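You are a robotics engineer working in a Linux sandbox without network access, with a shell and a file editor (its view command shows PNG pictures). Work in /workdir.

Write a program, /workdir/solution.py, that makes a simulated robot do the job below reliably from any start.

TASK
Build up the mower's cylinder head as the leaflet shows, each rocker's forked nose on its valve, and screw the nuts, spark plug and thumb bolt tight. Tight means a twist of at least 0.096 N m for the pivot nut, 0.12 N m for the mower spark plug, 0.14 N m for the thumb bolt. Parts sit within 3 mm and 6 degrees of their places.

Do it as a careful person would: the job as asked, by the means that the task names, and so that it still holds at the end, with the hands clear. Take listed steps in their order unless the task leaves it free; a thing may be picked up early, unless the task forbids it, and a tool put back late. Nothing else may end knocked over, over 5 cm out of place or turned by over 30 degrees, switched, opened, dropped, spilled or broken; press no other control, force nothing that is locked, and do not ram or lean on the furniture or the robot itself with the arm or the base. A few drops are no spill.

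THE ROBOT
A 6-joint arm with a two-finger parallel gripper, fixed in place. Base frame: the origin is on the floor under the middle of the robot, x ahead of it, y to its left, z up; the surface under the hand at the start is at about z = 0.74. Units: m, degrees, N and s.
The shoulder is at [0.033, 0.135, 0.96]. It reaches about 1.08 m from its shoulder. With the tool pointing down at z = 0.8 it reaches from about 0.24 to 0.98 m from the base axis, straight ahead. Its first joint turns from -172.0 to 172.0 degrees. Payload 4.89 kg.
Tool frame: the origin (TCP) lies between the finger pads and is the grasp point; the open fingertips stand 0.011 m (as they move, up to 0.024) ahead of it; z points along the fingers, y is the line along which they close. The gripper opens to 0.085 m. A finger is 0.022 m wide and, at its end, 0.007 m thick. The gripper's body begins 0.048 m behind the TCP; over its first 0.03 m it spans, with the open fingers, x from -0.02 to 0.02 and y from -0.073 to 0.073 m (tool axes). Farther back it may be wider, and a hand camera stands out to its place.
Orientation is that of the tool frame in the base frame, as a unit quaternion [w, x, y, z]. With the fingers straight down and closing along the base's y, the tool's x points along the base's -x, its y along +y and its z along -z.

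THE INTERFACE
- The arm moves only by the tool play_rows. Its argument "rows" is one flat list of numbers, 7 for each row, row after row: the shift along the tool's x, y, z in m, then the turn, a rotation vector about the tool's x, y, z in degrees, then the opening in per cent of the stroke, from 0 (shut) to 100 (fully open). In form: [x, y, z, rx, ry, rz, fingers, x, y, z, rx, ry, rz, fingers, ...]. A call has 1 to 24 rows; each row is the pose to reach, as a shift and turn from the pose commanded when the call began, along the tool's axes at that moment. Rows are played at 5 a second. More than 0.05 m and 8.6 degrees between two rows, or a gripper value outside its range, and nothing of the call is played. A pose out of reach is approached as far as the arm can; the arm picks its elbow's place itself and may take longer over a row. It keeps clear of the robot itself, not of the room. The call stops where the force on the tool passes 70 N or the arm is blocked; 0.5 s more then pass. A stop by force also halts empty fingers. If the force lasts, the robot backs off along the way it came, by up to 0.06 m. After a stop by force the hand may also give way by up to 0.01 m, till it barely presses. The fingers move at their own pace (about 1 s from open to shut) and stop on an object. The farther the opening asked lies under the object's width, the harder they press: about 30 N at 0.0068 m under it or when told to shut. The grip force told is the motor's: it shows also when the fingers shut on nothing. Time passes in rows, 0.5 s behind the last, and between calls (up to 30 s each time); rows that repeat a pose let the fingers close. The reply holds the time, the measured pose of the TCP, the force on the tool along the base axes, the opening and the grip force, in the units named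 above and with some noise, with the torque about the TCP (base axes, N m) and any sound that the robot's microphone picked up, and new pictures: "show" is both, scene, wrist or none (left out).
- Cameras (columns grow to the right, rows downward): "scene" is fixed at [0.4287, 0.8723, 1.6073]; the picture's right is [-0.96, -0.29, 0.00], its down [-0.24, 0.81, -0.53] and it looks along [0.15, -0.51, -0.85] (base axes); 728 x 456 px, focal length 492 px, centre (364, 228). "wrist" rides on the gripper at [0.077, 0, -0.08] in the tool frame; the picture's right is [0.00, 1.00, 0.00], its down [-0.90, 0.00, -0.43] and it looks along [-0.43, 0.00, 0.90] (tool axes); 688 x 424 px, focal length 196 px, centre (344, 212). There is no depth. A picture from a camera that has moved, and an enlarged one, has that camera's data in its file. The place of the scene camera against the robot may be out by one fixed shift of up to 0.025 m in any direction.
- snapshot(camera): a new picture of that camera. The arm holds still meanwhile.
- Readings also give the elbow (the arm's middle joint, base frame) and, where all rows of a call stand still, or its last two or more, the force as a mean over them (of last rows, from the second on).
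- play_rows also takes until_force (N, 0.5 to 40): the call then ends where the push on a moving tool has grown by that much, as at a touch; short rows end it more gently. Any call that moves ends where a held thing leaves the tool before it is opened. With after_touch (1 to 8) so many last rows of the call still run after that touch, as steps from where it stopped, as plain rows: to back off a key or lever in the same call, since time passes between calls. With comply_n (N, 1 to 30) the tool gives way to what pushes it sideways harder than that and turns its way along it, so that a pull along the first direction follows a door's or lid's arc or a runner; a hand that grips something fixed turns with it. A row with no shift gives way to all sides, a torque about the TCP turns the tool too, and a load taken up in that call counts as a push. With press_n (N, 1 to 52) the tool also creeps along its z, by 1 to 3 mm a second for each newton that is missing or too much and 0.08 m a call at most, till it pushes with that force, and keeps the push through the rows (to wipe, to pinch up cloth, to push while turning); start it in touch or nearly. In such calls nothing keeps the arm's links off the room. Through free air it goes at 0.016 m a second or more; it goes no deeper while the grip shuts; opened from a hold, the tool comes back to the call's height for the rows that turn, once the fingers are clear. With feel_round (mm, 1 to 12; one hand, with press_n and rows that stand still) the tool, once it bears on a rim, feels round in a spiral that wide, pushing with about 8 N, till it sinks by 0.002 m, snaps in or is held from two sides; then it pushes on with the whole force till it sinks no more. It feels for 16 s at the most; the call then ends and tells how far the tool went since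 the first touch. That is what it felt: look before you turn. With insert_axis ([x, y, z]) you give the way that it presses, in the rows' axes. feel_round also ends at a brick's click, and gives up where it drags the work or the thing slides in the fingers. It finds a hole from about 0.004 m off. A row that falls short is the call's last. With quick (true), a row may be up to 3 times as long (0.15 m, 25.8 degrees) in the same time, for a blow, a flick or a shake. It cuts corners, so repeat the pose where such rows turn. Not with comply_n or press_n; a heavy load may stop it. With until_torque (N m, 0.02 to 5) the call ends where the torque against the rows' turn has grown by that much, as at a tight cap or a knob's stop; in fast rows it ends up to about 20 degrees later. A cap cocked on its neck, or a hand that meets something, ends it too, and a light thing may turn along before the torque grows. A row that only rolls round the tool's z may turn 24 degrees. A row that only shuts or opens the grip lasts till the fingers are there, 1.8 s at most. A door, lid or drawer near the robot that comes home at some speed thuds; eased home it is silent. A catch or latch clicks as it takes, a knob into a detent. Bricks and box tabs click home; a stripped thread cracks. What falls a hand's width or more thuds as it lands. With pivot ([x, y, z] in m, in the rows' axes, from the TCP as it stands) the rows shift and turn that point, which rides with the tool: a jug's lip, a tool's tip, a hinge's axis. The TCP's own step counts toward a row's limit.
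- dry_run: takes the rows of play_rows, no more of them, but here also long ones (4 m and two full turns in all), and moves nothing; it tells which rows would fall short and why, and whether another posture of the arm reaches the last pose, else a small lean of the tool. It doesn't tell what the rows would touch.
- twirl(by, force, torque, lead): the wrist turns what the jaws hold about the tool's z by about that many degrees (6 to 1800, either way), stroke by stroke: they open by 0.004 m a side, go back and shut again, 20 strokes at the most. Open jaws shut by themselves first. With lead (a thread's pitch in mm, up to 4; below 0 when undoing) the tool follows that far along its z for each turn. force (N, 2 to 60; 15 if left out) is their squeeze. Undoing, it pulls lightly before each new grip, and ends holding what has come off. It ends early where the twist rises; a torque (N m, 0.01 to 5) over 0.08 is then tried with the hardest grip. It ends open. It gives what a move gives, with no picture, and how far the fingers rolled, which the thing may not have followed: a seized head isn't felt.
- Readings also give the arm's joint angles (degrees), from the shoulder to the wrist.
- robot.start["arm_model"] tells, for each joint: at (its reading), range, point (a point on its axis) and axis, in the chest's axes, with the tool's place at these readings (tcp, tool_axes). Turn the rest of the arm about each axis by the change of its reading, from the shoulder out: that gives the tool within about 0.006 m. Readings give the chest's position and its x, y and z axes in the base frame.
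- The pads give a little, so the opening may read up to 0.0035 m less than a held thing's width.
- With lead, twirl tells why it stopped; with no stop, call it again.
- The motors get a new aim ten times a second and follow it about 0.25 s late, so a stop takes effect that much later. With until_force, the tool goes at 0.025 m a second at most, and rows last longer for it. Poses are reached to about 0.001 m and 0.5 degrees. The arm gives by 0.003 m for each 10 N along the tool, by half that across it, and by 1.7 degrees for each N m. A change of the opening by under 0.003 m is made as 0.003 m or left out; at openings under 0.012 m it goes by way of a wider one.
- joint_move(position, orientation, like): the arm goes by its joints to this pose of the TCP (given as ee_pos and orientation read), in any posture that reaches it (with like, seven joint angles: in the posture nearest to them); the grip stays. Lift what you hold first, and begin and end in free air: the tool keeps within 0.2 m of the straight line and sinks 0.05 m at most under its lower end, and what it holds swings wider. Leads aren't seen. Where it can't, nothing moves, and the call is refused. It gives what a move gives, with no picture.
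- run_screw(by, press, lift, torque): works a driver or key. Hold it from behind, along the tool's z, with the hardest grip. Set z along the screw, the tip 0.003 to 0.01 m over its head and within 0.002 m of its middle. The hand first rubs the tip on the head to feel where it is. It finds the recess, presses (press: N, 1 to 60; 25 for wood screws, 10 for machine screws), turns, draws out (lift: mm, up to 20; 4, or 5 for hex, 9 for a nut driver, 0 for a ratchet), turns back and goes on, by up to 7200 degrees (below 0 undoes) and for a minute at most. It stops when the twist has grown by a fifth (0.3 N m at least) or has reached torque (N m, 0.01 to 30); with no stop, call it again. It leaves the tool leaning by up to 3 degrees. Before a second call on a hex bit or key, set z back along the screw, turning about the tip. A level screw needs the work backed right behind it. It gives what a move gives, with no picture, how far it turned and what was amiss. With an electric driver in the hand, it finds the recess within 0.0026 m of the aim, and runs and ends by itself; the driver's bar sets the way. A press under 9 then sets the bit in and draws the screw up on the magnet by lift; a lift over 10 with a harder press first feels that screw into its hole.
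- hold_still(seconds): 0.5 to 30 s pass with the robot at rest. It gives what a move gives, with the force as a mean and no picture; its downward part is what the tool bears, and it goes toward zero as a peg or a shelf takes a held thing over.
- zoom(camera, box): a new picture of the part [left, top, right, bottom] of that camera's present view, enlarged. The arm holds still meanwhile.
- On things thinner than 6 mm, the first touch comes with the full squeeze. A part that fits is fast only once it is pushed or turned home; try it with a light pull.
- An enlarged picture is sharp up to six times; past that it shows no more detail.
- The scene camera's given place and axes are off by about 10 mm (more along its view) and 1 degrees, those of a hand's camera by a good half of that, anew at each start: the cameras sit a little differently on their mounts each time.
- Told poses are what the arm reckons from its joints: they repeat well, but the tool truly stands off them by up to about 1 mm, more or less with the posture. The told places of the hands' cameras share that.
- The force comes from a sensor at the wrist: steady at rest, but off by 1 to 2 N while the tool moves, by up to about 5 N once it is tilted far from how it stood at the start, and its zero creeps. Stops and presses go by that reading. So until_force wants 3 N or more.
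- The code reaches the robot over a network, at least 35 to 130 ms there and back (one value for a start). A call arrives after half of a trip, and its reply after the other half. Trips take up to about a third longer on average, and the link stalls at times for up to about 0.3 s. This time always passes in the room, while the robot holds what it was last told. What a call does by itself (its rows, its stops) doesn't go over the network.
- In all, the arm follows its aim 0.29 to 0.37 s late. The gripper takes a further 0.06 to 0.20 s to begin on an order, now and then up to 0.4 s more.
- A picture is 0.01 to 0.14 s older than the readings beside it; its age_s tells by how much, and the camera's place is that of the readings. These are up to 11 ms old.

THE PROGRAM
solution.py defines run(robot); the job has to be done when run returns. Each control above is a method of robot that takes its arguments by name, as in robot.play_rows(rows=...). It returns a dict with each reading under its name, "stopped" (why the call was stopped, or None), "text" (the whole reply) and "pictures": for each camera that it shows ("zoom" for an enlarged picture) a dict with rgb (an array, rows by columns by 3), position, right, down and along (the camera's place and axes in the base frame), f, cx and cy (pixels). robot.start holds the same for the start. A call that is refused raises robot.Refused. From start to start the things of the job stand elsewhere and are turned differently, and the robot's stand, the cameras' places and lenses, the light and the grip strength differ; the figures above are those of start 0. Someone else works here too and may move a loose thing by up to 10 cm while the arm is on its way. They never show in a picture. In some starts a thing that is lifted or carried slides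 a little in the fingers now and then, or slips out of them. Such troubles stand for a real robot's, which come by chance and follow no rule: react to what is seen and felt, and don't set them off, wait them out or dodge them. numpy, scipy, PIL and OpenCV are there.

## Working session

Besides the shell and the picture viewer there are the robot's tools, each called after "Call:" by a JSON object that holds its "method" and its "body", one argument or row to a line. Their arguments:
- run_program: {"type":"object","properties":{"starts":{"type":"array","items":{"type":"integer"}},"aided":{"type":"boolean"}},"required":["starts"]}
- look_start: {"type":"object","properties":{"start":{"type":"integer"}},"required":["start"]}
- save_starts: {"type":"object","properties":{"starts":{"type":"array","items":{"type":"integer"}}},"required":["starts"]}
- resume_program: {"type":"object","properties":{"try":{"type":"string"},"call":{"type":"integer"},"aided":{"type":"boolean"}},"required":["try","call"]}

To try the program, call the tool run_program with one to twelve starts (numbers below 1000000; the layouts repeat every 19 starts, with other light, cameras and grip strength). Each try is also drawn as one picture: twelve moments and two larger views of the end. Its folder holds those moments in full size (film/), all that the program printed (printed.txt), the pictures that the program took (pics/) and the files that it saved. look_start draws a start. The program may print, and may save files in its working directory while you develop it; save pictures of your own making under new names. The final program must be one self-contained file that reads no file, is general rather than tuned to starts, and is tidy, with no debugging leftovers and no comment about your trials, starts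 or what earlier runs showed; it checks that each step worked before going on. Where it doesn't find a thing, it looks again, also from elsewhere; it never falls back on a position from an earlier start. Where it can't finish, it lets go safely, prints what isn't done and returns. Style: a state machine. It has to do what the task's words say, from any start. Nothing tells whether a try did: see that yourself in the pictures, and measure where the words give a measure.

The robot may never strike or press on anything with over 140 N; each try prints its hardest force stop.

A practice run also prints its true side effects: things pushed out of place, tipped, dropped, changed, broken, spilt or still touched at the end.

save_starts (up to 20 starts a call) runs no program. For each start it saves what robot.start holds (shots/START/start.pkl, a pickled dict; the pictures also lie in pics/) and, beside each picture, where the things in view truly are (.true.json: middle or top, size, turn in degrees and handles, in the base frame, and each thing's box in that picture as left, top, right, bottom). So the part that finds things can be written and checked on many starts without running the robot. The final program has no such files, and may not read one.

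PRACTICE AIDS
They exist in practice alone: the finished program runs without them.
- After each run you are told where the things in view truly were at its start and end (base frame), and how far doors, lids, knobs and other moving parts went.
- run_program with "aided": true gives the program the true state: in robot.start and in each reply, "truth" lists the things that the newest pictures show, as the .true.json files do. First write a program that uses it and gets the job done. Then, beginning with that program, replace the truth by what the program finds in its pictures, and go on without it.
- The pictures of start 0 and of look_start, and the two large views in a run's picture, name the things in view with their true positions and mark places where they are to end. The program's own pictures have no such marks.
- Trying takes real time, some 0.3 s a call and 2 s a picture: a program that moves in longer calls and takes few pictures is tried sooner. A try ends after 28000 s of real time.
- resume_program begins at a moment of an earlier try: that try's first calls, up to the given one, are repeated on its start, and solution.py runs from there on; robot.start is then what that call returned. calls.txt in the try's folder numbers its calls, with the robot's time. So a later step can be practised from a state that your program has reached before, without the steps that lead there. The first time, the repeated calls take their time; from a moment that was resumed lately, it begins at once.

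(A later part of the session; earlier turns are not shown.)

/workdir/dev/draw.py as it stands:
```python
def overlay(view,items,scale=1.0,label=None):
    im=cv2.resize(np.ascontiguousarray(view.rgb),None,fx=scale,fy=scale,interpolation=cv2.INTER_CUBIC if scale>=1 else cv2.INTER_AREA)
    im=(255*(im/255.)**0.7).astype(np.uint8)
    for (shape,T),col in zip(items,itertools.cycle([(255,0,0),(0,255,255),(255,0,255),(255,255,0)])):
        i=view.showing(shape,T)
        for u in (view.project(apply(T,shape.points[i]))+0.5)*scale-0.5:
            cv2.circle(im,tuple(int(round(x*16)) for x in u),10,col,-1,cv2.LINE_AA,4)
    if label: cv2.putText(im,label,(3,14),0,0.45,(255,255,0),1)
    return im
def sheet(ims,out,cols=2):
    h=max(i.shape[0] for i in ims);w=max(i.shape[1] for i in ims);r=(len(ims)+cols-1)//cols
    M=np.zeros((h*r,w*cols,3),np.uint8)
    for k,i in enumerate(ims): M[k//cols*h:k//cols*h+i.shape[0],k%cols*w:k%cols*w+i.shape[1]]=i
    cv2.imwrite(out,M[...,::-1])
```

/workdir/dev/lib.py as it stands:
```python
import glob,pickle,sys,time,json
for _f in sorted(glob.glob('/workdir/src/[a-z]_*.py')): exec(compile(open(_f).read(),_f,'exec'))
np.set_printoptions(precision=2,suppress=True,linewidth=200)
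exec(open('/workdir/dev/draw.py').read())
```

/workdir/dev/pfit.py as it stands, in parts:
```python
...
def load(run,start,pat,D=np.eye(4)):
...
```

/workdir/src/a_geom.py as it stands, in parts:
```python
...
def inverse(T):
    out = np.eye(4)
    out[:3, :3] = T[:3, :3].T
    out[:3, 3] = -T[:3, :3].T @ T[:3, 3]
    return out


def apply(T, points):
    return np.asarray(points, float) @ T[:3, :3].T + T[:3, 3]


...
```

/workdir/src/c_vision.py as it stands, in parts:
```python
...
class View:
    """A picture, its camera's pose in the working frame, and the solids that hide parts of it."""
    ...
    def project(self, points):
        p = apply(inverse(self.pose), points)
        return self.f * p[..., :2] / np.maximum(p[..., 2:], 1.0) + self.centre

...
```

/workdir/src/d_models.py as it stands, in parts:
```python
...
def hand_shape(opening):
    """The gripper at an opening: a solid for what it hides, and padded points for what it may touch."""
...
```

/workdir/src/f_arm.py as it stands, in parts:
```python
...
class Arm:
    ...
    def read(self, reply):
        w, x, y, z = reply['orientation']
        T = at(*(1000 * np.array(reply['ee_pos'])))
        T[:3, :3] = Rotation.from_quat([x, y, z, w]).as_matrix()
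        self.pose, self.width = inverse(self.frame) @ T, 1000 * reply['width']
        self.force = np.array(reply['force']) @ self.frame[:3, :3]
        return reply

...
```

Call:
{"method": "run_program", "body": {
  "starts": [2],
  "aided": true
}}

```text
start 2: the program ran to its end; ended at 608 s after 255 calls; force stops 0; side effects: none; picture: runs/008_start2/film.png
truly, at the start (base frame, m): cover gasket middle [0.627, 0.4, 0.762], turned -90.0 degrees; push rod middle [0.504, -0.015, 0.799], turned -90.0 degrees; rocker arm middle [0.501, 0.497, 0.758], turned 162.0 degrees; push rod middle [0.504, -0.061, 0.799], turned -90.0 degrees; rocker arm middle [0.465, 0.149, 0.758], turned -52.0 degrees; valve cover middle [0.658, -0.165, 0.784], turned -161.0 degrees; pivot nut middle [0.501, 0.382, 0.758], turned -71.0 degrees; pivot nut middle [0.604, -0.01, 0.758], turned 114.0 degrees; mower spark plug middle [0.502, -0.115, 0.806], turned -90.0 degrees; thumb bolt middle [0.494, -0.255, 0.749], turned -98.0 degrees; mower cylinder head middle [0.627, 0.142, 0.815], turned -90.0 degrees; engine board middle [0.592, 0.15, 0.761], turned -90.0 degrees
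truly, at the end (base frame, m): cover gasket middle [0.627, 0.17, 0.837], turned -90.0 degrees; rocker arm middle [0.628, 0.196, 0.864], turned -90.0 degrees; push rod middle [0.603, 0.144, 0.817], turned -102.0 degrees; rocker arm middle [0.628, 0.144, 0.864], turned -90.0 degrees; valve cover middle [0.658, -0.165, 0.784], turned -161.0 degrees; pivot nut middle [0.624, 0.196, 0.874], turned -171.0 degrees; pivot nut middle [0.624, 0.144, 0.876], turned 0.0 degrees; mower spark plug middle [0.502, -0.115, 0.806], turned -90.0 degrees; thumb bolt middle [0.494, -0.255, 0.749], turned -98.0 degrees; mower cylinder head middle [0.627, 0.143, 0.815], turned -90.0 degrees; engine board middle [0.592, 0.15, 0.761], turned -90.0 degrees; engine leaflet middle [0.869, 0.048, 0.873], turned -88.0 degrees
ntre': [0.869, 0.048, 0.873], 'size': [0.42, 0.193, 0.265], 'yaw': -88.0, 'tilt': 0, 'foot_top_z': [0.74, 1.005]}]}
TWIRL {'by': 1800, 'force': 15, 'torque': 0.15, 'lead': 1.25} dz -2.061417033636758 {'stopped': None, 'time': 605.2, 'ee_pos': [0.6235, 0.144, 0.9], 'orientation': [-0.001, 0.967, 0.255, 0.01], 'force': [-0.2, 1.2, 0.3], 'mean force': [0.02, 0.92, 0.25], 'wrist_torque': [-0.17, -0.01, -0.02], 'width': 0.0264, 'grip_force': 0.1, 'joint angles': [0.9, 18.9, 0.0, 105.5, 125.5, 89.7, 151.4], 'fingers rolled': 900.0, 'strokes': 6, 'truth': [{'name': 'cover gasket', 'centre': [0.627, 0.17, 0.837], 'size': [0.1, 0.122, 0.002], 'yaw': -90.0, 'tilt': 0, 'foot_top_z': [0.836, 0.838]}, {'name': 'push rod', 'centre': [0.603, 0.196, 0.817], 'size': [0.006, 0.006, 0.088], 'yaw': -91.0, 'tilt': 0, 'foot_top_z': [0.773, 0.861]}, {'name': 'rocker arm', 'centre': [0.628, 0.196, 0.864], 'size': [0.018, 0.058, 0.013], 'yaw': -90.0, 'tilt': 0, 'foot_top_z': [0.858, 0.87]}, {'name':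 'push rod', 'centre': [0.603, 0.144, 0.817], 'size': [0.006, 0.006, 0.088], 'yaw': -102.0, 'tilt': 0, 'foot_top_z': [0.773, 0.861]}, {'name': 'rocker arm', 'centre': [0.628, 0.144, 0.864], 'size': [0.018, 0.058, 0.013], 'yaw': -90.0, 'tilt': 0, 'foot_top_z': [0.858, 0.87]}, {'name': 'valve cover', 'centre': [0.658, -0.165, 0.784], 'size': [0.1, 0.122, 0.064], 'yaw': -161.0, 'tilt': 0, 'foot_top_z': [0.752, 0.816]}, {'name': 'pivot nut', 'centre': [0.624, 0.196, 0.874], 'size': [0.017, 0.02, 0.013], 'yaw': -171.0, 'tilt': 0, 'foot_top_z': [0.868, 0.881]}, {'name': 'pivot nut', 'centre': [0.624, 0.144, 0.876], 'size': [0.017, 0.02, 0.013], 'yaw': 0.0, 'tilt': 0, 'foot_top_z': [0.869, 0.882]}, {'name': 'mower spark plug', 'centre': [0.502, -0.115, 0.806], 'size': [0.024, 0.021, 0.073], 'yaw': -90.0, 'tilt': 0, 'foot_top_z': [0.77, 0.843]}, {'name': 'thumb bolt', 'centre': [0.494, -0.255, 0.749], 'size': [0.03, 0.03, 0.076], 'yaw': -98.0, 'tilt': 80, 'foot_top_z': [0.723, 0.775]}, {'name': 'mower cylinder head', 'centre': [0.627, 0.143, 0.815], 'size': [0.215, 0.15, 0.127], 'yaw': -90.0, 'tilt': 0, 'foot_top_z': [0.752, 0.879]}, {'name': 'engine board', 'centre': [0.592, 0.15, 0.761], 'size': [0.74, 0.27, 0.042], 'yaw': -90.0, 'tilt': 0, 'foot_top_z': [0.74, 0.782]}, {'name': 'engine leaflet', 'centre': [0.869, 0.048, 0.873], 'size': [0.42, 0.193, 0.265], 'yaw': -88.0, 'tilt': 0, 'foot_top_z': [0.74, 1.005]}]}
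released pose [-0.76  0.93 60.45] [  6.   31.5 148. ] w 26.4 F [-0.8  0.1  0.4]
```

```bash
cd /workdir; sed -E "s/, 'truth': .*//" runs/008_start2/printed.txt | cut -c1-420
```

```text
single 0.25084156945900404
single 0.30469473662398616
single 0.3006038942937788
single 0.36408591254897016
cal 0.576937980172173 [-19.91  35.64  -0.32   0.11   0.03   0.03] [ 2.37 11.32 -3.54  0.76  0.    0.47]
arrive [ 0.13  0.14  0.32  0.14 -0.19 -0.06]
(0.5, 0, 0) [-0.37  0.07  0.35  0.16 -0.2  -0.05] [-0.4  1.1  0.1]
(1, 0, 0) [ 0.74 -0.25  0.02  0.14 -0.2  -0.06] [0.  0.9 0.1]
(1.5, 0, 0) [ 0.24 -0.26  0.01  0.13 -0.2  -0.05] [-0.1  0.6  0.1]
(1, 0, 0) [ 0.74 -0.26  0.01  0.13 -0.2  -0.06] [-0.3  1.1  0. ]
(0.5, 0, 0) [ 0.37 -0.73  0.25  0.16 -0.2  -0.07] [0.1 0.9 0.1]
(0, 0, 0) [ 0.33  0.04  0.22  0.14 -0.19 -0.06] [0.1 0.7 0.1]
(0, 0.5, 0) [ 0.34 -0.56  0.22  0.14 -0.2  -0.06] [0.  0.9 0.4]
(0, 1, 0) [-0.15 -0.24  0.24  0.15 -0.2  -0.06] [0.1 1.  0.4]
(0, 0.5, 0) [ 0.32 -0.64  0.24  0.15 -0.19 -0.05] [-0.2  1.1  0.3]
(0, 0, 0) [ 0.31 -0.14  0.14  0.15 -0.19 -0.05] [-0.4  0.7  0.5]
(0, 0, -10) [ 0.26 -0.48 -0.41  0.12 -0.2  -0.07] [-0.2  0.7  0.3]
(0, 0, -20) [ 0.15 -0.14  0.34  0.15 -0.21 -0.05] [0.3 0.6 0.6]
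(0, 0, -30) [ 0.24 -0.25  0.12  0.14 -0.19 -0.06] [-0.3  0.4  0.3]
(0, 0, -10) [ 0.39 -0.06  0.12  0.14 -0.22 -0.07] [0.2 0.5 0.3]
(0, 0, -30) [ 0.31 -0.36 -0.08  0.14 -0.19 -0.04] [-0.2  0.9  1. ]
held [ 0.32 -0.34 -0.06  0.15 -0.2  -0.04]
gasket found 0.8326044393981987 [ 0.08  0.28  0.06 -0.06  0.18  0.05]
gasket at grasp True pose [ -0.18   0.18 -90.23] [-203.    14.7   30.1] w 21.1 F [-0.1  0.6  0.2]
gripped pose [ -0.18   0.18 -90.23] [-203.1   14.7   30.2] w 6.7 F [0.1 0.6 0.3]
lifted pose [ -0.18   0.18 -90.23] [-202.6   14.2   90.1] w 6.7 F [0.2 1.  0.1]
in hand 0.824556420302088 [ 0.31 -0.28  0.19 -0.02 -0.17  0.17]
head 0.7200822866228727 [ 0.08 -0.5   0.22 -0.02  0.06  0.01] off [ 0.04 -0.    0.38]
head 0.7232548816077151 [ 0.09 -0.48  0.23 -0.02  0.08  0.01] off [0.07 0.02 0.2 ]
  descended False part above seat [ 0.04 -0.5   2.25  0.27 -0.02  0.19]
 pose [ -0.54  -0.18 -90.23] [ 26.7  14.5 106.7] w 6.7 F [0.3 0.3 1. ]
released pose [ -0.54  -0.18 -90.23] [ 26.7  14.5 106.7] w 16.1 F [0.4 0.6 0. ]
rod found 0.4375093108435605 [0.05 0.31 0.   0.64 0.58 1.16]
rod at grasp True pose [  1.26   2.35 -91.13] [166.1 -85.7  97.4] w 22.1 F [-0.1  0.1  1. ]
gripped pose [  1.26   2.35 -91.13] [166.1 -85.7  97.4] w 6.0 F [-0.1  0.6  0.7]
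lifted pose [  1.26   2.35 -91.13] [165.7 -86.1 157.1] w 6.0 F [-0.6  0.6  0.2]
in hand 0.6405468738701982 [ 0.05 -0.24 -0.14 -0.05  0.04  0.06]
head 0.5850669826839979 [-0.07 -0.44  0.09 -0.07  0.11 -0.04] off [-0.13 -0.44  0.3 ]
head 0.5861110227779995 [-0.04 -0.45  0.07 -0.08  0.12 -0.03] off [-0.11 -0.53  0.29]
  descended True part above seat [-0.11  0.63 -0.49  0.1   0.05  0.02]
 pose [ -0.36  -0.18 -90.  ] [-45.9  12.1 115.5] w 6.0 F [-0.1  0.4  3.8]
released pose [ -0.36  -0.18 -90.  ] [-46.   11.9 113.6] w 14.9 F [-0.7  1.1  0.5]
rod found 0.48712409884587615 [ 0.25  0.48 -0.77  0.49  0.73  1.12]
rod at grasp True pose [  1.17   2.44 -91.02] [211.1 -85.2  96.5] w 21.6 F [0.1 0.8 0.3]
gripped pose [  1.17   2.44 -91.02] [211.1 -85.2  96.5] w 6.0 F [0.  1.  0.5]
lifted pose [  1.17   2.44 -91.02] [210.9 -85.5 155.9] w 6.0 F [-0.5  0.9 -0.1]
in hand 0.7560148774556553 [-0.33  0.07 -0.05 -0.06  0.03  0.06]
head 0.6465369540562208 [ 0.   -0.47 -0.38 -0.11  0.01 -0.04] off [-0.2  -0.77  0.18]
head 0.6371778212880558 [-0.17 -0.43 -0.18 -0.09  0.02 -0.02] off [0.37 0.08 0.27]
  descended True part above seat [-0.12 -0.45 -1.26 -0.16 -0.05 -0.13]
 pose [ -0.18  -0.18 -89.77] [  5.9  11.3 114.5] w 6.0 F [-0.3  0.3  4. ]
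released pose [ -0.18  -0.18 -89.77] [  6.   11.2 113.4] w 14.9 F [-0.4  0.5  0.8]
rocker found 0.6199645465243313 [ 0.09 -0.53 -0.14 -0.59 -0.67  0.62]
rocker at grasp True pose [ 0.41  0.57 17.25] [-350.4  -89.6   24.5] w 31.2 F [-0.9  1.   1.1]
gripped pose [ 0.41  0.57 17.25] [-351.1  -88.7   24.6] w 18.0 F [-0.4  0.9  0.9]
lifted pose [ 0.41  0.57 17.25] [-350.9  -89.1   84.7] w 18.0 F [-0.4  0.8  0. ]
in hand 0.6005610252649062 [-0.58 -0.3   0.94 -0.35 -0.12 -1.44]
head 0.5840829143427954 [-0.21 -0.52  0.15 -0.07  0.12  0.01] off [ 0.19 -0.74 -0.03]
head 0.5882454867491116 [-0.11 -0.54 -0.08 -0.05  0.12  0.03] off [-0.3   0.03  0.07]
  descended False part above seat [ 0.26 -0.34  0.91 -0.1  -0.1  -0.23]
 pose [ -0.54  -0.18 -91.37] [-45.7  31.6 130.7] w 18.0 F [-0.8  1.2  0.9]
released pose [ -0.45  -0.09 -91.37] [-45.7  31.6 130.7] w 25.9 F [-0.4  1.4  0.6]
rocker found 0.614920896020291 [-0.28  0.27 -0.49  0.21  1.34 -0.35]
rocker at grasp True pose [  -0.91    1.11 -127.7 ] [   3.3 -129.7   24.4] w 31.2 F [-0.4  1.   0.5]
gripped pose [  -0.91    1.11 -127.7 ] [   3.3 -129.7   24.4] w 18.0 F [-0.4  1.1  1. ]
lifted pose [  -0.91    1.11 -127.7 ] [   3.3 -129.3   84.8] w 18.0 F [-0.5  0.7 -0.6]
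in hand 0.6254115364120914 [-0.13 -0.14  0.66 -0.32 -0.01  0.5 ]
head 0.5163916697228462 [ 0.02 -0.47 -0.48 -0.09 -0.05 -0.02] off [-0.23 -0.38 -0.14]
head 0.516163004671467 [ 0.08 -0.39 -0.43 -0.09 -0.06 -0.02] off [-0.27 -0.38 -0.07]
  descended False part above seat [-0.13  0.11  0.31  0.2  -0.06 -0.04]
 pose [ -0.36  -0.72 -89.54] [  6.   32.4 130.5] w 18.0 F [-0.2  1.   0.3]
released pose [ -0.36  -0.72 -89.54] [  6.   32.4 130.5] w 25.9 F [-0.3  1.1  0.1]
nut found 0.6406492146749041 [ 0.09  0.27 -0.03  0.93  0.62 -0.43]
nut at grasp True pose [  -1.42    0.09 -108.64] [-231.6  -90.6   27.1] w 31.2 F [-0.3  0.5  0.4]
gripped pose [  -1.42    0.09 -108.64] [-231.7  -90.6   27.2] w 16.8 F [0.  0.7 0.4]
lifted pose [  -1.42    0.09 -108.64] [-231.6  -91.    88.1] w 16.8 F [-0.2  0.8 -0.2]
in hand 0.7449668760567105 [ 0.13 -0.09 -0.11 -1.6  -0.55  0.26]
head 0.478892776714897 [ 0.19 -0.36 -0.16 -0.08  0.    0.01] off [-0.02 -0.82 -0.15]
head 0.48159174481952205 [ 0.14 -0.45 -0.27 -0.05  0.   -0.04] off [-0.06  0.65 -0.15]
  descended False part above seat [-0.09 -0.29  7.67  0.22 -0.16 -0.08]
 pose [ -1.98  -1.08 -89.76] [-45.8  31.8 151.2] w 16.8 F [-0.3  1.2  0.6]
TWIRL {'by': 360, 'force': 15, 'torque': 0.15, 'lead': 1.25} dz -1.6044244987124046 {'stopped': None, 'time': 307.3, 'ee_pos': [0.6228, 0.1958, 0.9015], 'orientation': [0.018, 0.003, 1.0, 0.006], 'force': [1.2, 0.7, 0.7], 'mean force': [1.1, 0.67, 0.67], 'wrist_torque': [-0.1, 0.19, 0.0], 'width': 0.0271, 'grip_force': 0.1, 'joint angles': [6.0, 20.1, 0.0, 103.9, 126.3, 89.5, 6.4], 'fingers rolled': 360.0, 'strokes':
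TWIRL {'by': 720, 'force': 15, 'torque': 0.15, 'lead': 1.25} dz -2.4187247025057275 {'stopped': None, 'time': 357.8, 'ee_pos': [0.6235, 0.1955, 0.899], 'orientation': [0.015, 0.008, 1.0, 0.012], 'force': [1.1, 0.5, 0.7], 'mean force': [1.2, 0.44, 0.63], 'wrist_torque': [-0.07, 0.17, 0.0], 'width': 0.0264, 'grip_force': 0.2, 'joint angles': [5.7, 20.4, 0.0, 103.9, 126.2, 88.8, 6.6], 'fingers rolled': 720.0, 'strokes':
TWIRL {'by': 1800, 'force': 15, 'torque': 0.15, 'lead': 1.25} dz -2.8885145337732183 {'stopped': None, 'time': 420.8, 'ee_pos': [0.6224, 0.1954, 0.896], 'orientation': [0.002, 0.944, 0.328, 0.02], 'force': [0.4, 0.4, 1.0], 'mean force': [0.44, 0.61, 0.73], 'wrist_torque': [-0.04, 0.06, 0.0], 'width': 0.0264, 'grip_force': 0.0, 'joint angles': [6.0, 20.5, 0.0, 104.4, 127.2, 89.7, 147.7], 'fingers rolled': 1040.0, 'str
TWIRL {'by': 1800, 'force': 15, 'torque': 0.15, 'lead': 1.25} dz 0.08759250441858057 {'stopped': 'the twist at the wrist rose to the torque asked for', 'time': 444.6, 'ee_pos': [0.6231, 0.1959, 0.8959], 'orientation': [0.02, 0.172, 0.985, 0.005], 'force': [0.5, 0.9, 0.6], 'mean force': [0.64, 0.67, 0.52], 'wrist_torque': [-0.12, 0.07, -0.01], 'width': 0.0264, 'grip_force': 0.0, 'joint angles': [6.2, 20.6, 0.0, 104.2,
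released pose [ -2.16  -1.3  -70.29] [-45.9  31.1 143.9] w 26.4 F [-0.6  0.8  0.7]
nut found 0.7418470938590831 [-0.07 -0.2  -0.13  0.05 -0.79 -0.22]
nut at grasp True pose [  0.17   0.67 -53.89] [159.9  12.3  28.1] w 30.5 F [-0.5  0.8  0.6]
gripped pose [  0.17   0.67 -53.89] [159.9  12.3  28.2] w 16.8 F [-0.7  0.8  0.7]
lifted pose [ -0.     0.84 -53.89] [160.1  12.6  88.1] w 16.8 F [-0.9  1.   0.5]
in hand 0.7252146304827733 [-0.08  0.01 -0.13  0.44 -0.97 -0.14]
head 0.49043328654440216 [ 0.01 -0.55 -0.4  -0.05 -0.05  0.02] off [-0.56 -0.06 -0.74]
head 0.4830437466019744 [-0.08 -0.25 -0.18 -0.06 -0.06  0.01] off [ 0.78 -0.33 -0.71]
  descended False part above seat [-0.45  0.05  9.19  0.04 -0.11 -0.05]
 pose [ -0.36   0.72 -90.23] [  5.9  32.3 153.8] w 16.8 F [ 0.5 -0.   0.2]
TWIRL {'by': 1800, 'force': 15, 'torque': 0.15, 'lead': 1.25} dz -4.444170882521064 {'stopped': None, 'time': 544.6, 'ee_pos': [0.6238, 0.1438, 0.9022], 'orientation': [-0.004, 0.965, 0.261, 0.004], 'force': [0.4, 1.0, 0.4], 'mean force': [0.44, 0.83, 0.43], 'wrist_torque': [-0.14, 0.04, -0.01], 'width': 0.0271, 'grip_force': 0.1, 'joint angles': [0.8, 19.0, 0.0, 104.7, 124.1, 89.5, 150.5], 'fingers rolled': 1050.0, 
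TWIRL {'by': 1800, 'force': 15, 'torque': 0.15, 'lead': 1.25} dz -2.061417033636758 {'stopped': None, 'time': 605.2, 'ee_pos': [0.6235, 0.144, 0.9], 'orientation': [-0.001, 0.967, 0.255, 0.01], 'force': [-0.2, 1.2, 0.3], 'mean force': [0.02, 0.92, 0.25], 'wrist_torque': [-0.17, -0.01, -0.02], 'width': 0.0264, 'grip_force': 0.1, 'joint angles': [0.9, 18.9, 0.0, 105.5, 125.5, 89.7, 151.4], 'fingers rolled': 900.0, 'str
released pose [-0.76  0.93 60.45] [  6.   31.5 148. ] w 26.4 F [-0.8  0.1  0.4]
```

View /workdir/runs/008_start2/film.png

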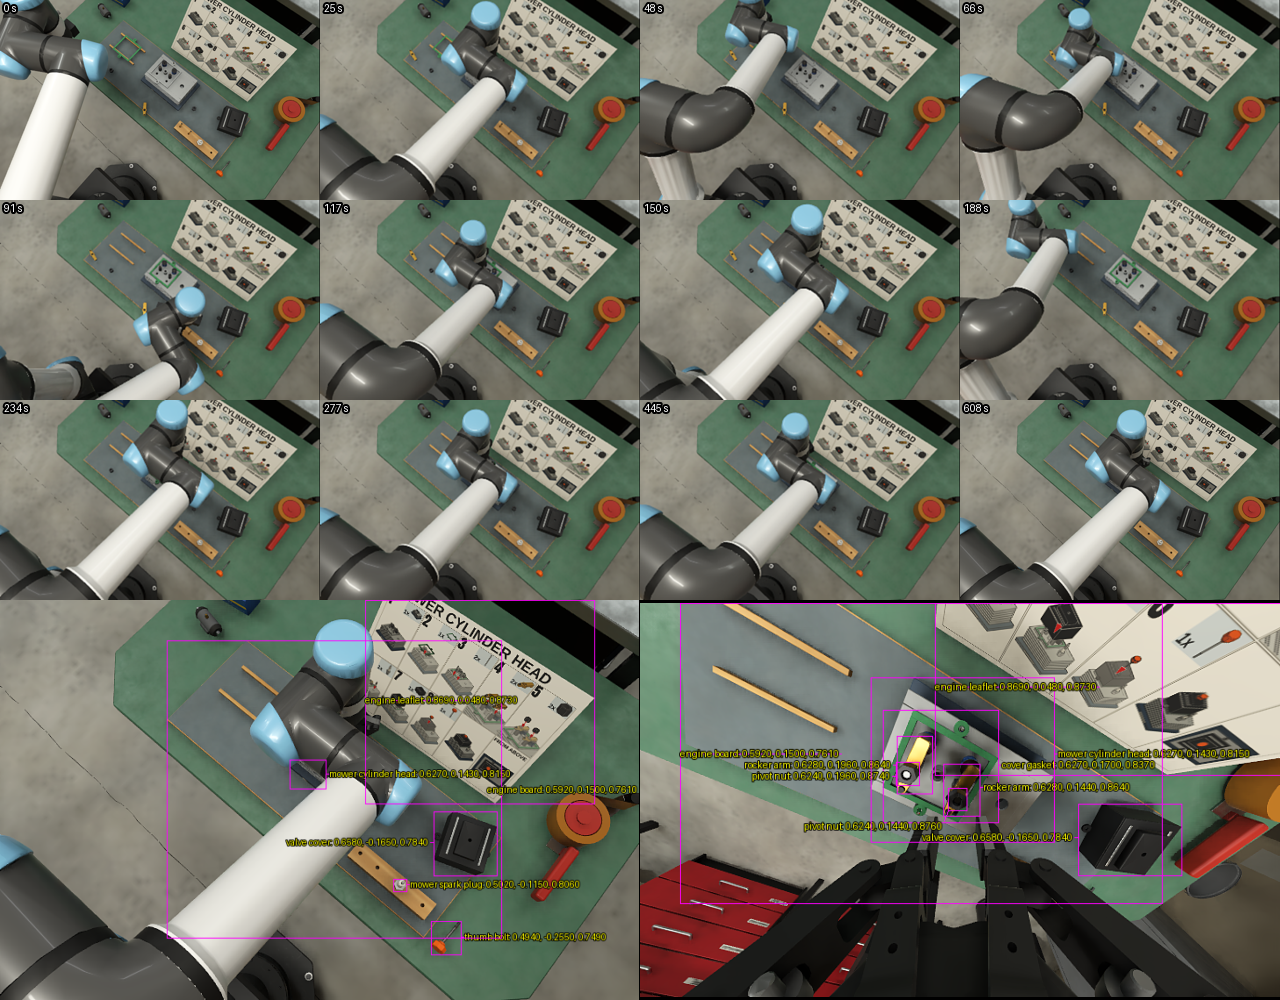

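```bash
cd /workdir; grep TWIRL runs/008_start2/printed.txt | sed -E "s/, 'truth': .*//" | python3 -c "
import sys,re
for l in sys.stdin:
    h,d=l.split(' {\'stopped',1); d=eval('{\'stopped'+d.strip()+'}')
    print(h[6:90]); print('   ',{k:v for k,v in d.items() if k not in('ee_pos','force','grip_force')})
"; grep -n twirl runs/008_start2/calls.txt; tail -3 runs/008_start2/calls.txt; ls runs/008_start2; python3 - <<'EOF'
import pickle
L=pickle.load(open('/workdir/runs/008_start2/log.pkl','rb'))
print([(i,l['tag']) for i,l in enumerate(L)])
EOF
```

```text
{'by': 360, 'force': 15, 'torque': 0.15, 'lead': 1.25} dz -1.6044244987124046
    {'stopped': None, 'time': 307.3, 'orientation': [0.018, 0.003, 1.0, 0.006], 'mean force': [1.1, 0.67, 0.67], 'wrist_torque': [-0.1, 0.19, 0.0], 'width': 0.0271, 'joint angles': [6.0, 20.1, 0.0, 103.9, 126.3, 89.5, 6.4], 'fingers rolled': 360.0, 'strokes': 4}
{'by': 720, 'force': 15, 'torque': 0.15, 'lead': 1.25} dz -2.4187247025057275
    {'stopped': None, 'time': 357.8, 'orientation': [0.015, 0.008, 1.0, 0.012], 'mean force': [1.2, 0.44, 0.63], 'wrist_torque': [-0.07, 0.17, 0.0], 'width': 0.0264, 'joint angles': [5.7, 20.4, 0.0, 103.9, 126.2, 88.8, 6.6], 'fingers rolled': 720.0, 'strokes': 6}
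{'by': 1800, 'force': 15, 'torque': 0.15, 'lead': 1.25} dz -2.8885145337732183
    {'stopped': None, 'time': 420.8, 'orientation': [0.002, 0.944, 0.328, 0.02], 'mean force': [0.44, 0.61, 0.73], 'wrist_torque': [-0.04, 0.06, 0.0], 'width': 0.0264, 'joint angles': [6.0, 20.5, 0.0, 104.4, 127.2, 89.7, 147.7], 'fingers rolled': 1040.0, 'strokes': 7}
{'by': 1800, 'force': 15, 'torque': 0.15, 'lead': 1.25} dz 0.08759250441858057
    {'stopped': 'the twist at the wrist rose to the torque asked for', 'time': 444.6, 'orientation': [0.02, 0.172, 0.985, 0.005], 'mean force': [0.64, 0.67, 0.52], 'wrist_torque': [-0.12, 0.07, -0.01], 'width': 0.0264, 'joint angles': [6.2, 20.6, 0.0, 104.2, 127.1, 90.0, 25.9], 'fingers rolled': 106.0, 'strokes': 3}
{'by': 1800, 'force': 15, 'torque': 0.15, 'lead': 1.25} dz -4.444170882521064
    {'stopped': None, 'time': 544.6, 'orientation': [-0.004, 0.965, 0.261, 0.004], 'mean force': [0.44, 0.83, 0.43], 'wrist_torque': [-0.14, 0.04, -0.01], 'width': 0.0271, 'joint angles': [0.8, 19.0, 0.0, 104.7, 124.1, 89.5, 150.5], 'fingers rolled': 1050.0, 'strokes': 7}
{'by': 1800, 'force': 15, 'torque': 0.15, 'lead': 1.25} dz -2.061417033636758
    {'stopped': None, 'time': 605.2, 'orientation': [-0.001, 0.967, 0.255, 0.01], 'mean force': [0.02, 0.92, 0.25], 'wrist_torque': [-0.17, -0.01, -0.02], 'width': 0.0264, 'joint angles': [0.9, 18.9, 0.0, 105.5, 125.5, 89.7, 151.4], 'fingers rolled': 900.0, 'strokes': 6}
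212:212 307.3 s twirl
214:214 357.8 s twirl
216:216 420.8 s twirl
218:218 444.6 s twirl
249:249 544.6 s twirl
251:251 605.2 s twirl
253 606.5 s play_rows
254 607.9 s play_rows
255 608.0 s zoom
calls.txt
film
film.png
log.pkl
pics
printed.txt
solution.py
[(0, 'cal'), (1, 'cal'), (2, 'cal'), (3, 'cal'), (4, 'gasket find'), (5, 'gasket find'), (6, 'gasket held'), (7, 'gasket hover'), (8, 'gasket hover'), (9, 'gasket after'), (10, 'rod find'), (11, 'rod find'), (12, 'rod held'), (13, 'rod hover'), (14, 'rod hover'), (15, 'rod after'), (16, 'rod find'), (17, 'rod find'), (18, 'rod held'), (19, 'rod hover'), (20, 'rod hover'), (21, 'rod after'), (22, 'rocker find'), (23, 'rocker find'), (24, 'rocker held'), (25, 'rocker hover'), (26, 'rocker hover'), (27, 'rocker after'), (28, 'rocker find'), (29, 'rocker find'), (30, 'rocker held'), (31, 'rocker hover'), (32, 'rocker hover'), (33, 'rocker after'), (34, 'nut find'), (35, 'nut find'), (36, 'nut held'), (37, 'nut hover'), (38, 'nut hover'), (39, 'nut on stud'), (40, 'twirl'), (41, 'twirl'), (42, 'twirl'), (43, 'twirl'), (44, 'nut after'), (45, 'nut find'), (46, 'nut find'), (47, 'nut held'), (48, 'nut hover'), (49, 'nut hover'), (50, 'nut on stud'), (51, 'twirl'), (52, 'twirl'), (53, 'nut after')]
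```

```bash
cd /workdir; cat > dev/show.py <<'EOF'
exec(open('/workdir/dev/lib.py').read())
L=pickle.load(open(sys.argv[1]+'/log.pkl','rb')); idx=[int(i) for i in sys.argv[2].split(',')]
sheet([overlay(View(L[i]['pic'],L[i]['C']),[],float(sys.argv[4]),f"{i} {L[i]['tag']}") for i in idx],'/workdir/v/a.png',int(sys.argv[3]))
EOF
python3 dev/show.py runs/008_start2 6,7,9,12,13,24,25,27,36,37,39,44 3 0.6
```

```text
(no output)
```

View /workdir/v/a.png

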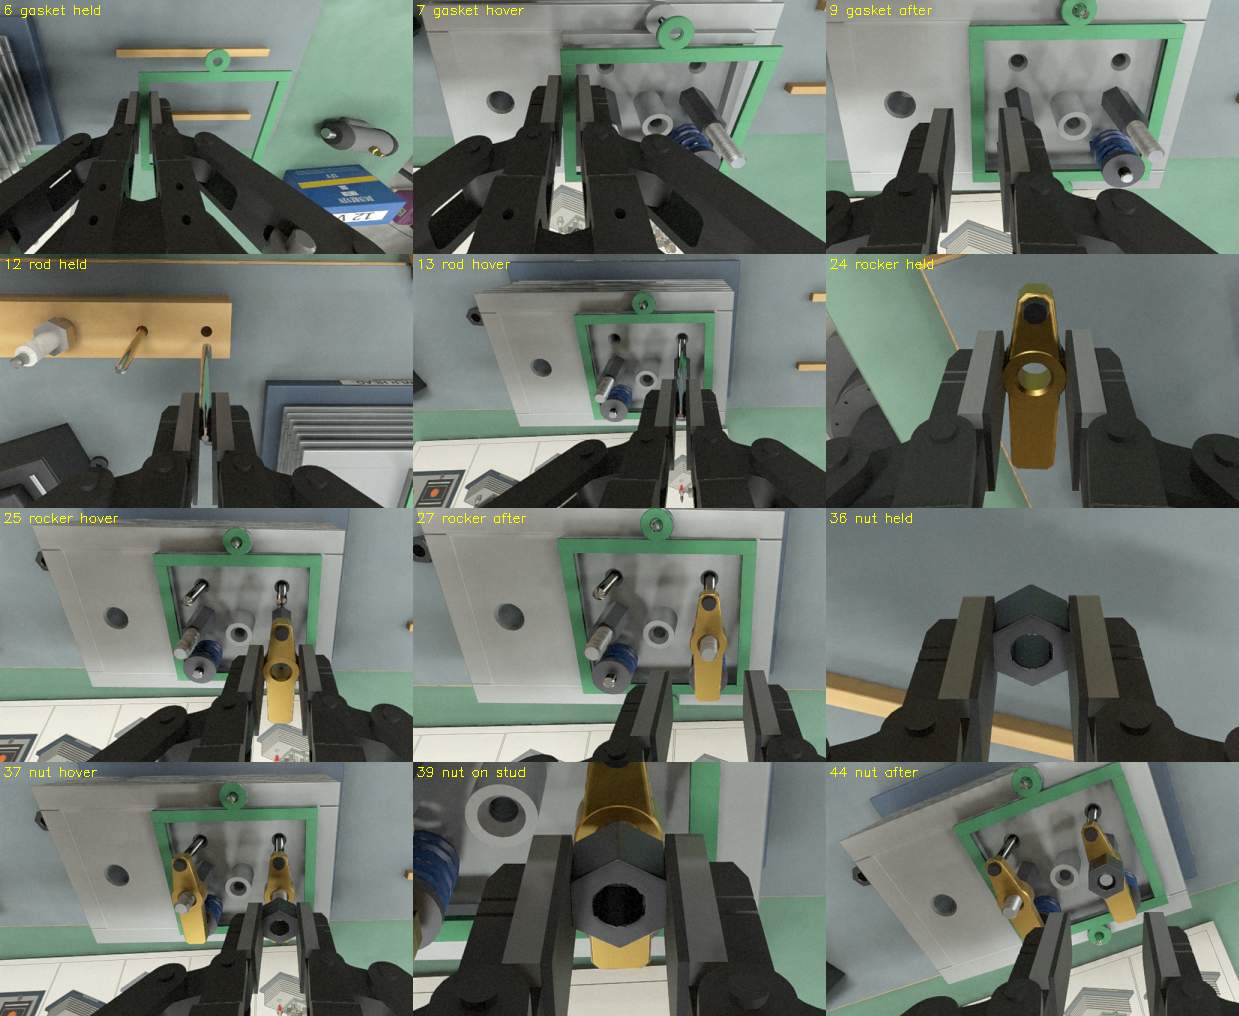

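```bash
cd /workdir
python3 - <<'EOF'
exec(open('/workdir/dev/lib.py').read())
L=pickle.load(open('/workdir/runs/008_start2/log.pkl','rb'))
ims=[]
for i in (4,22,34,6,27,36):
    l=L[i]; v=View(l['pic'],l['C']); im=overlay(v,[],0.6,l['tag'])
    S=hand_shape(round(l['width']))[0]
    for p in S.pieces:
        c=apply(inverse(v.pose)@l['pose'],p.corners)
        if c[:,2].min()<5: continue
        u=cv2.convexHull((v.project(apply(l['pose'],p.corners))*0.6).astype(np.int32)); cv2.polylines(im,[u],True,(255,0,0),1)
    ims.append(im)
sheet(ims,'/workdir/v/a.png',3)
print(len(hand_shape(30)[1]))
EOF
```

```text
2655
```

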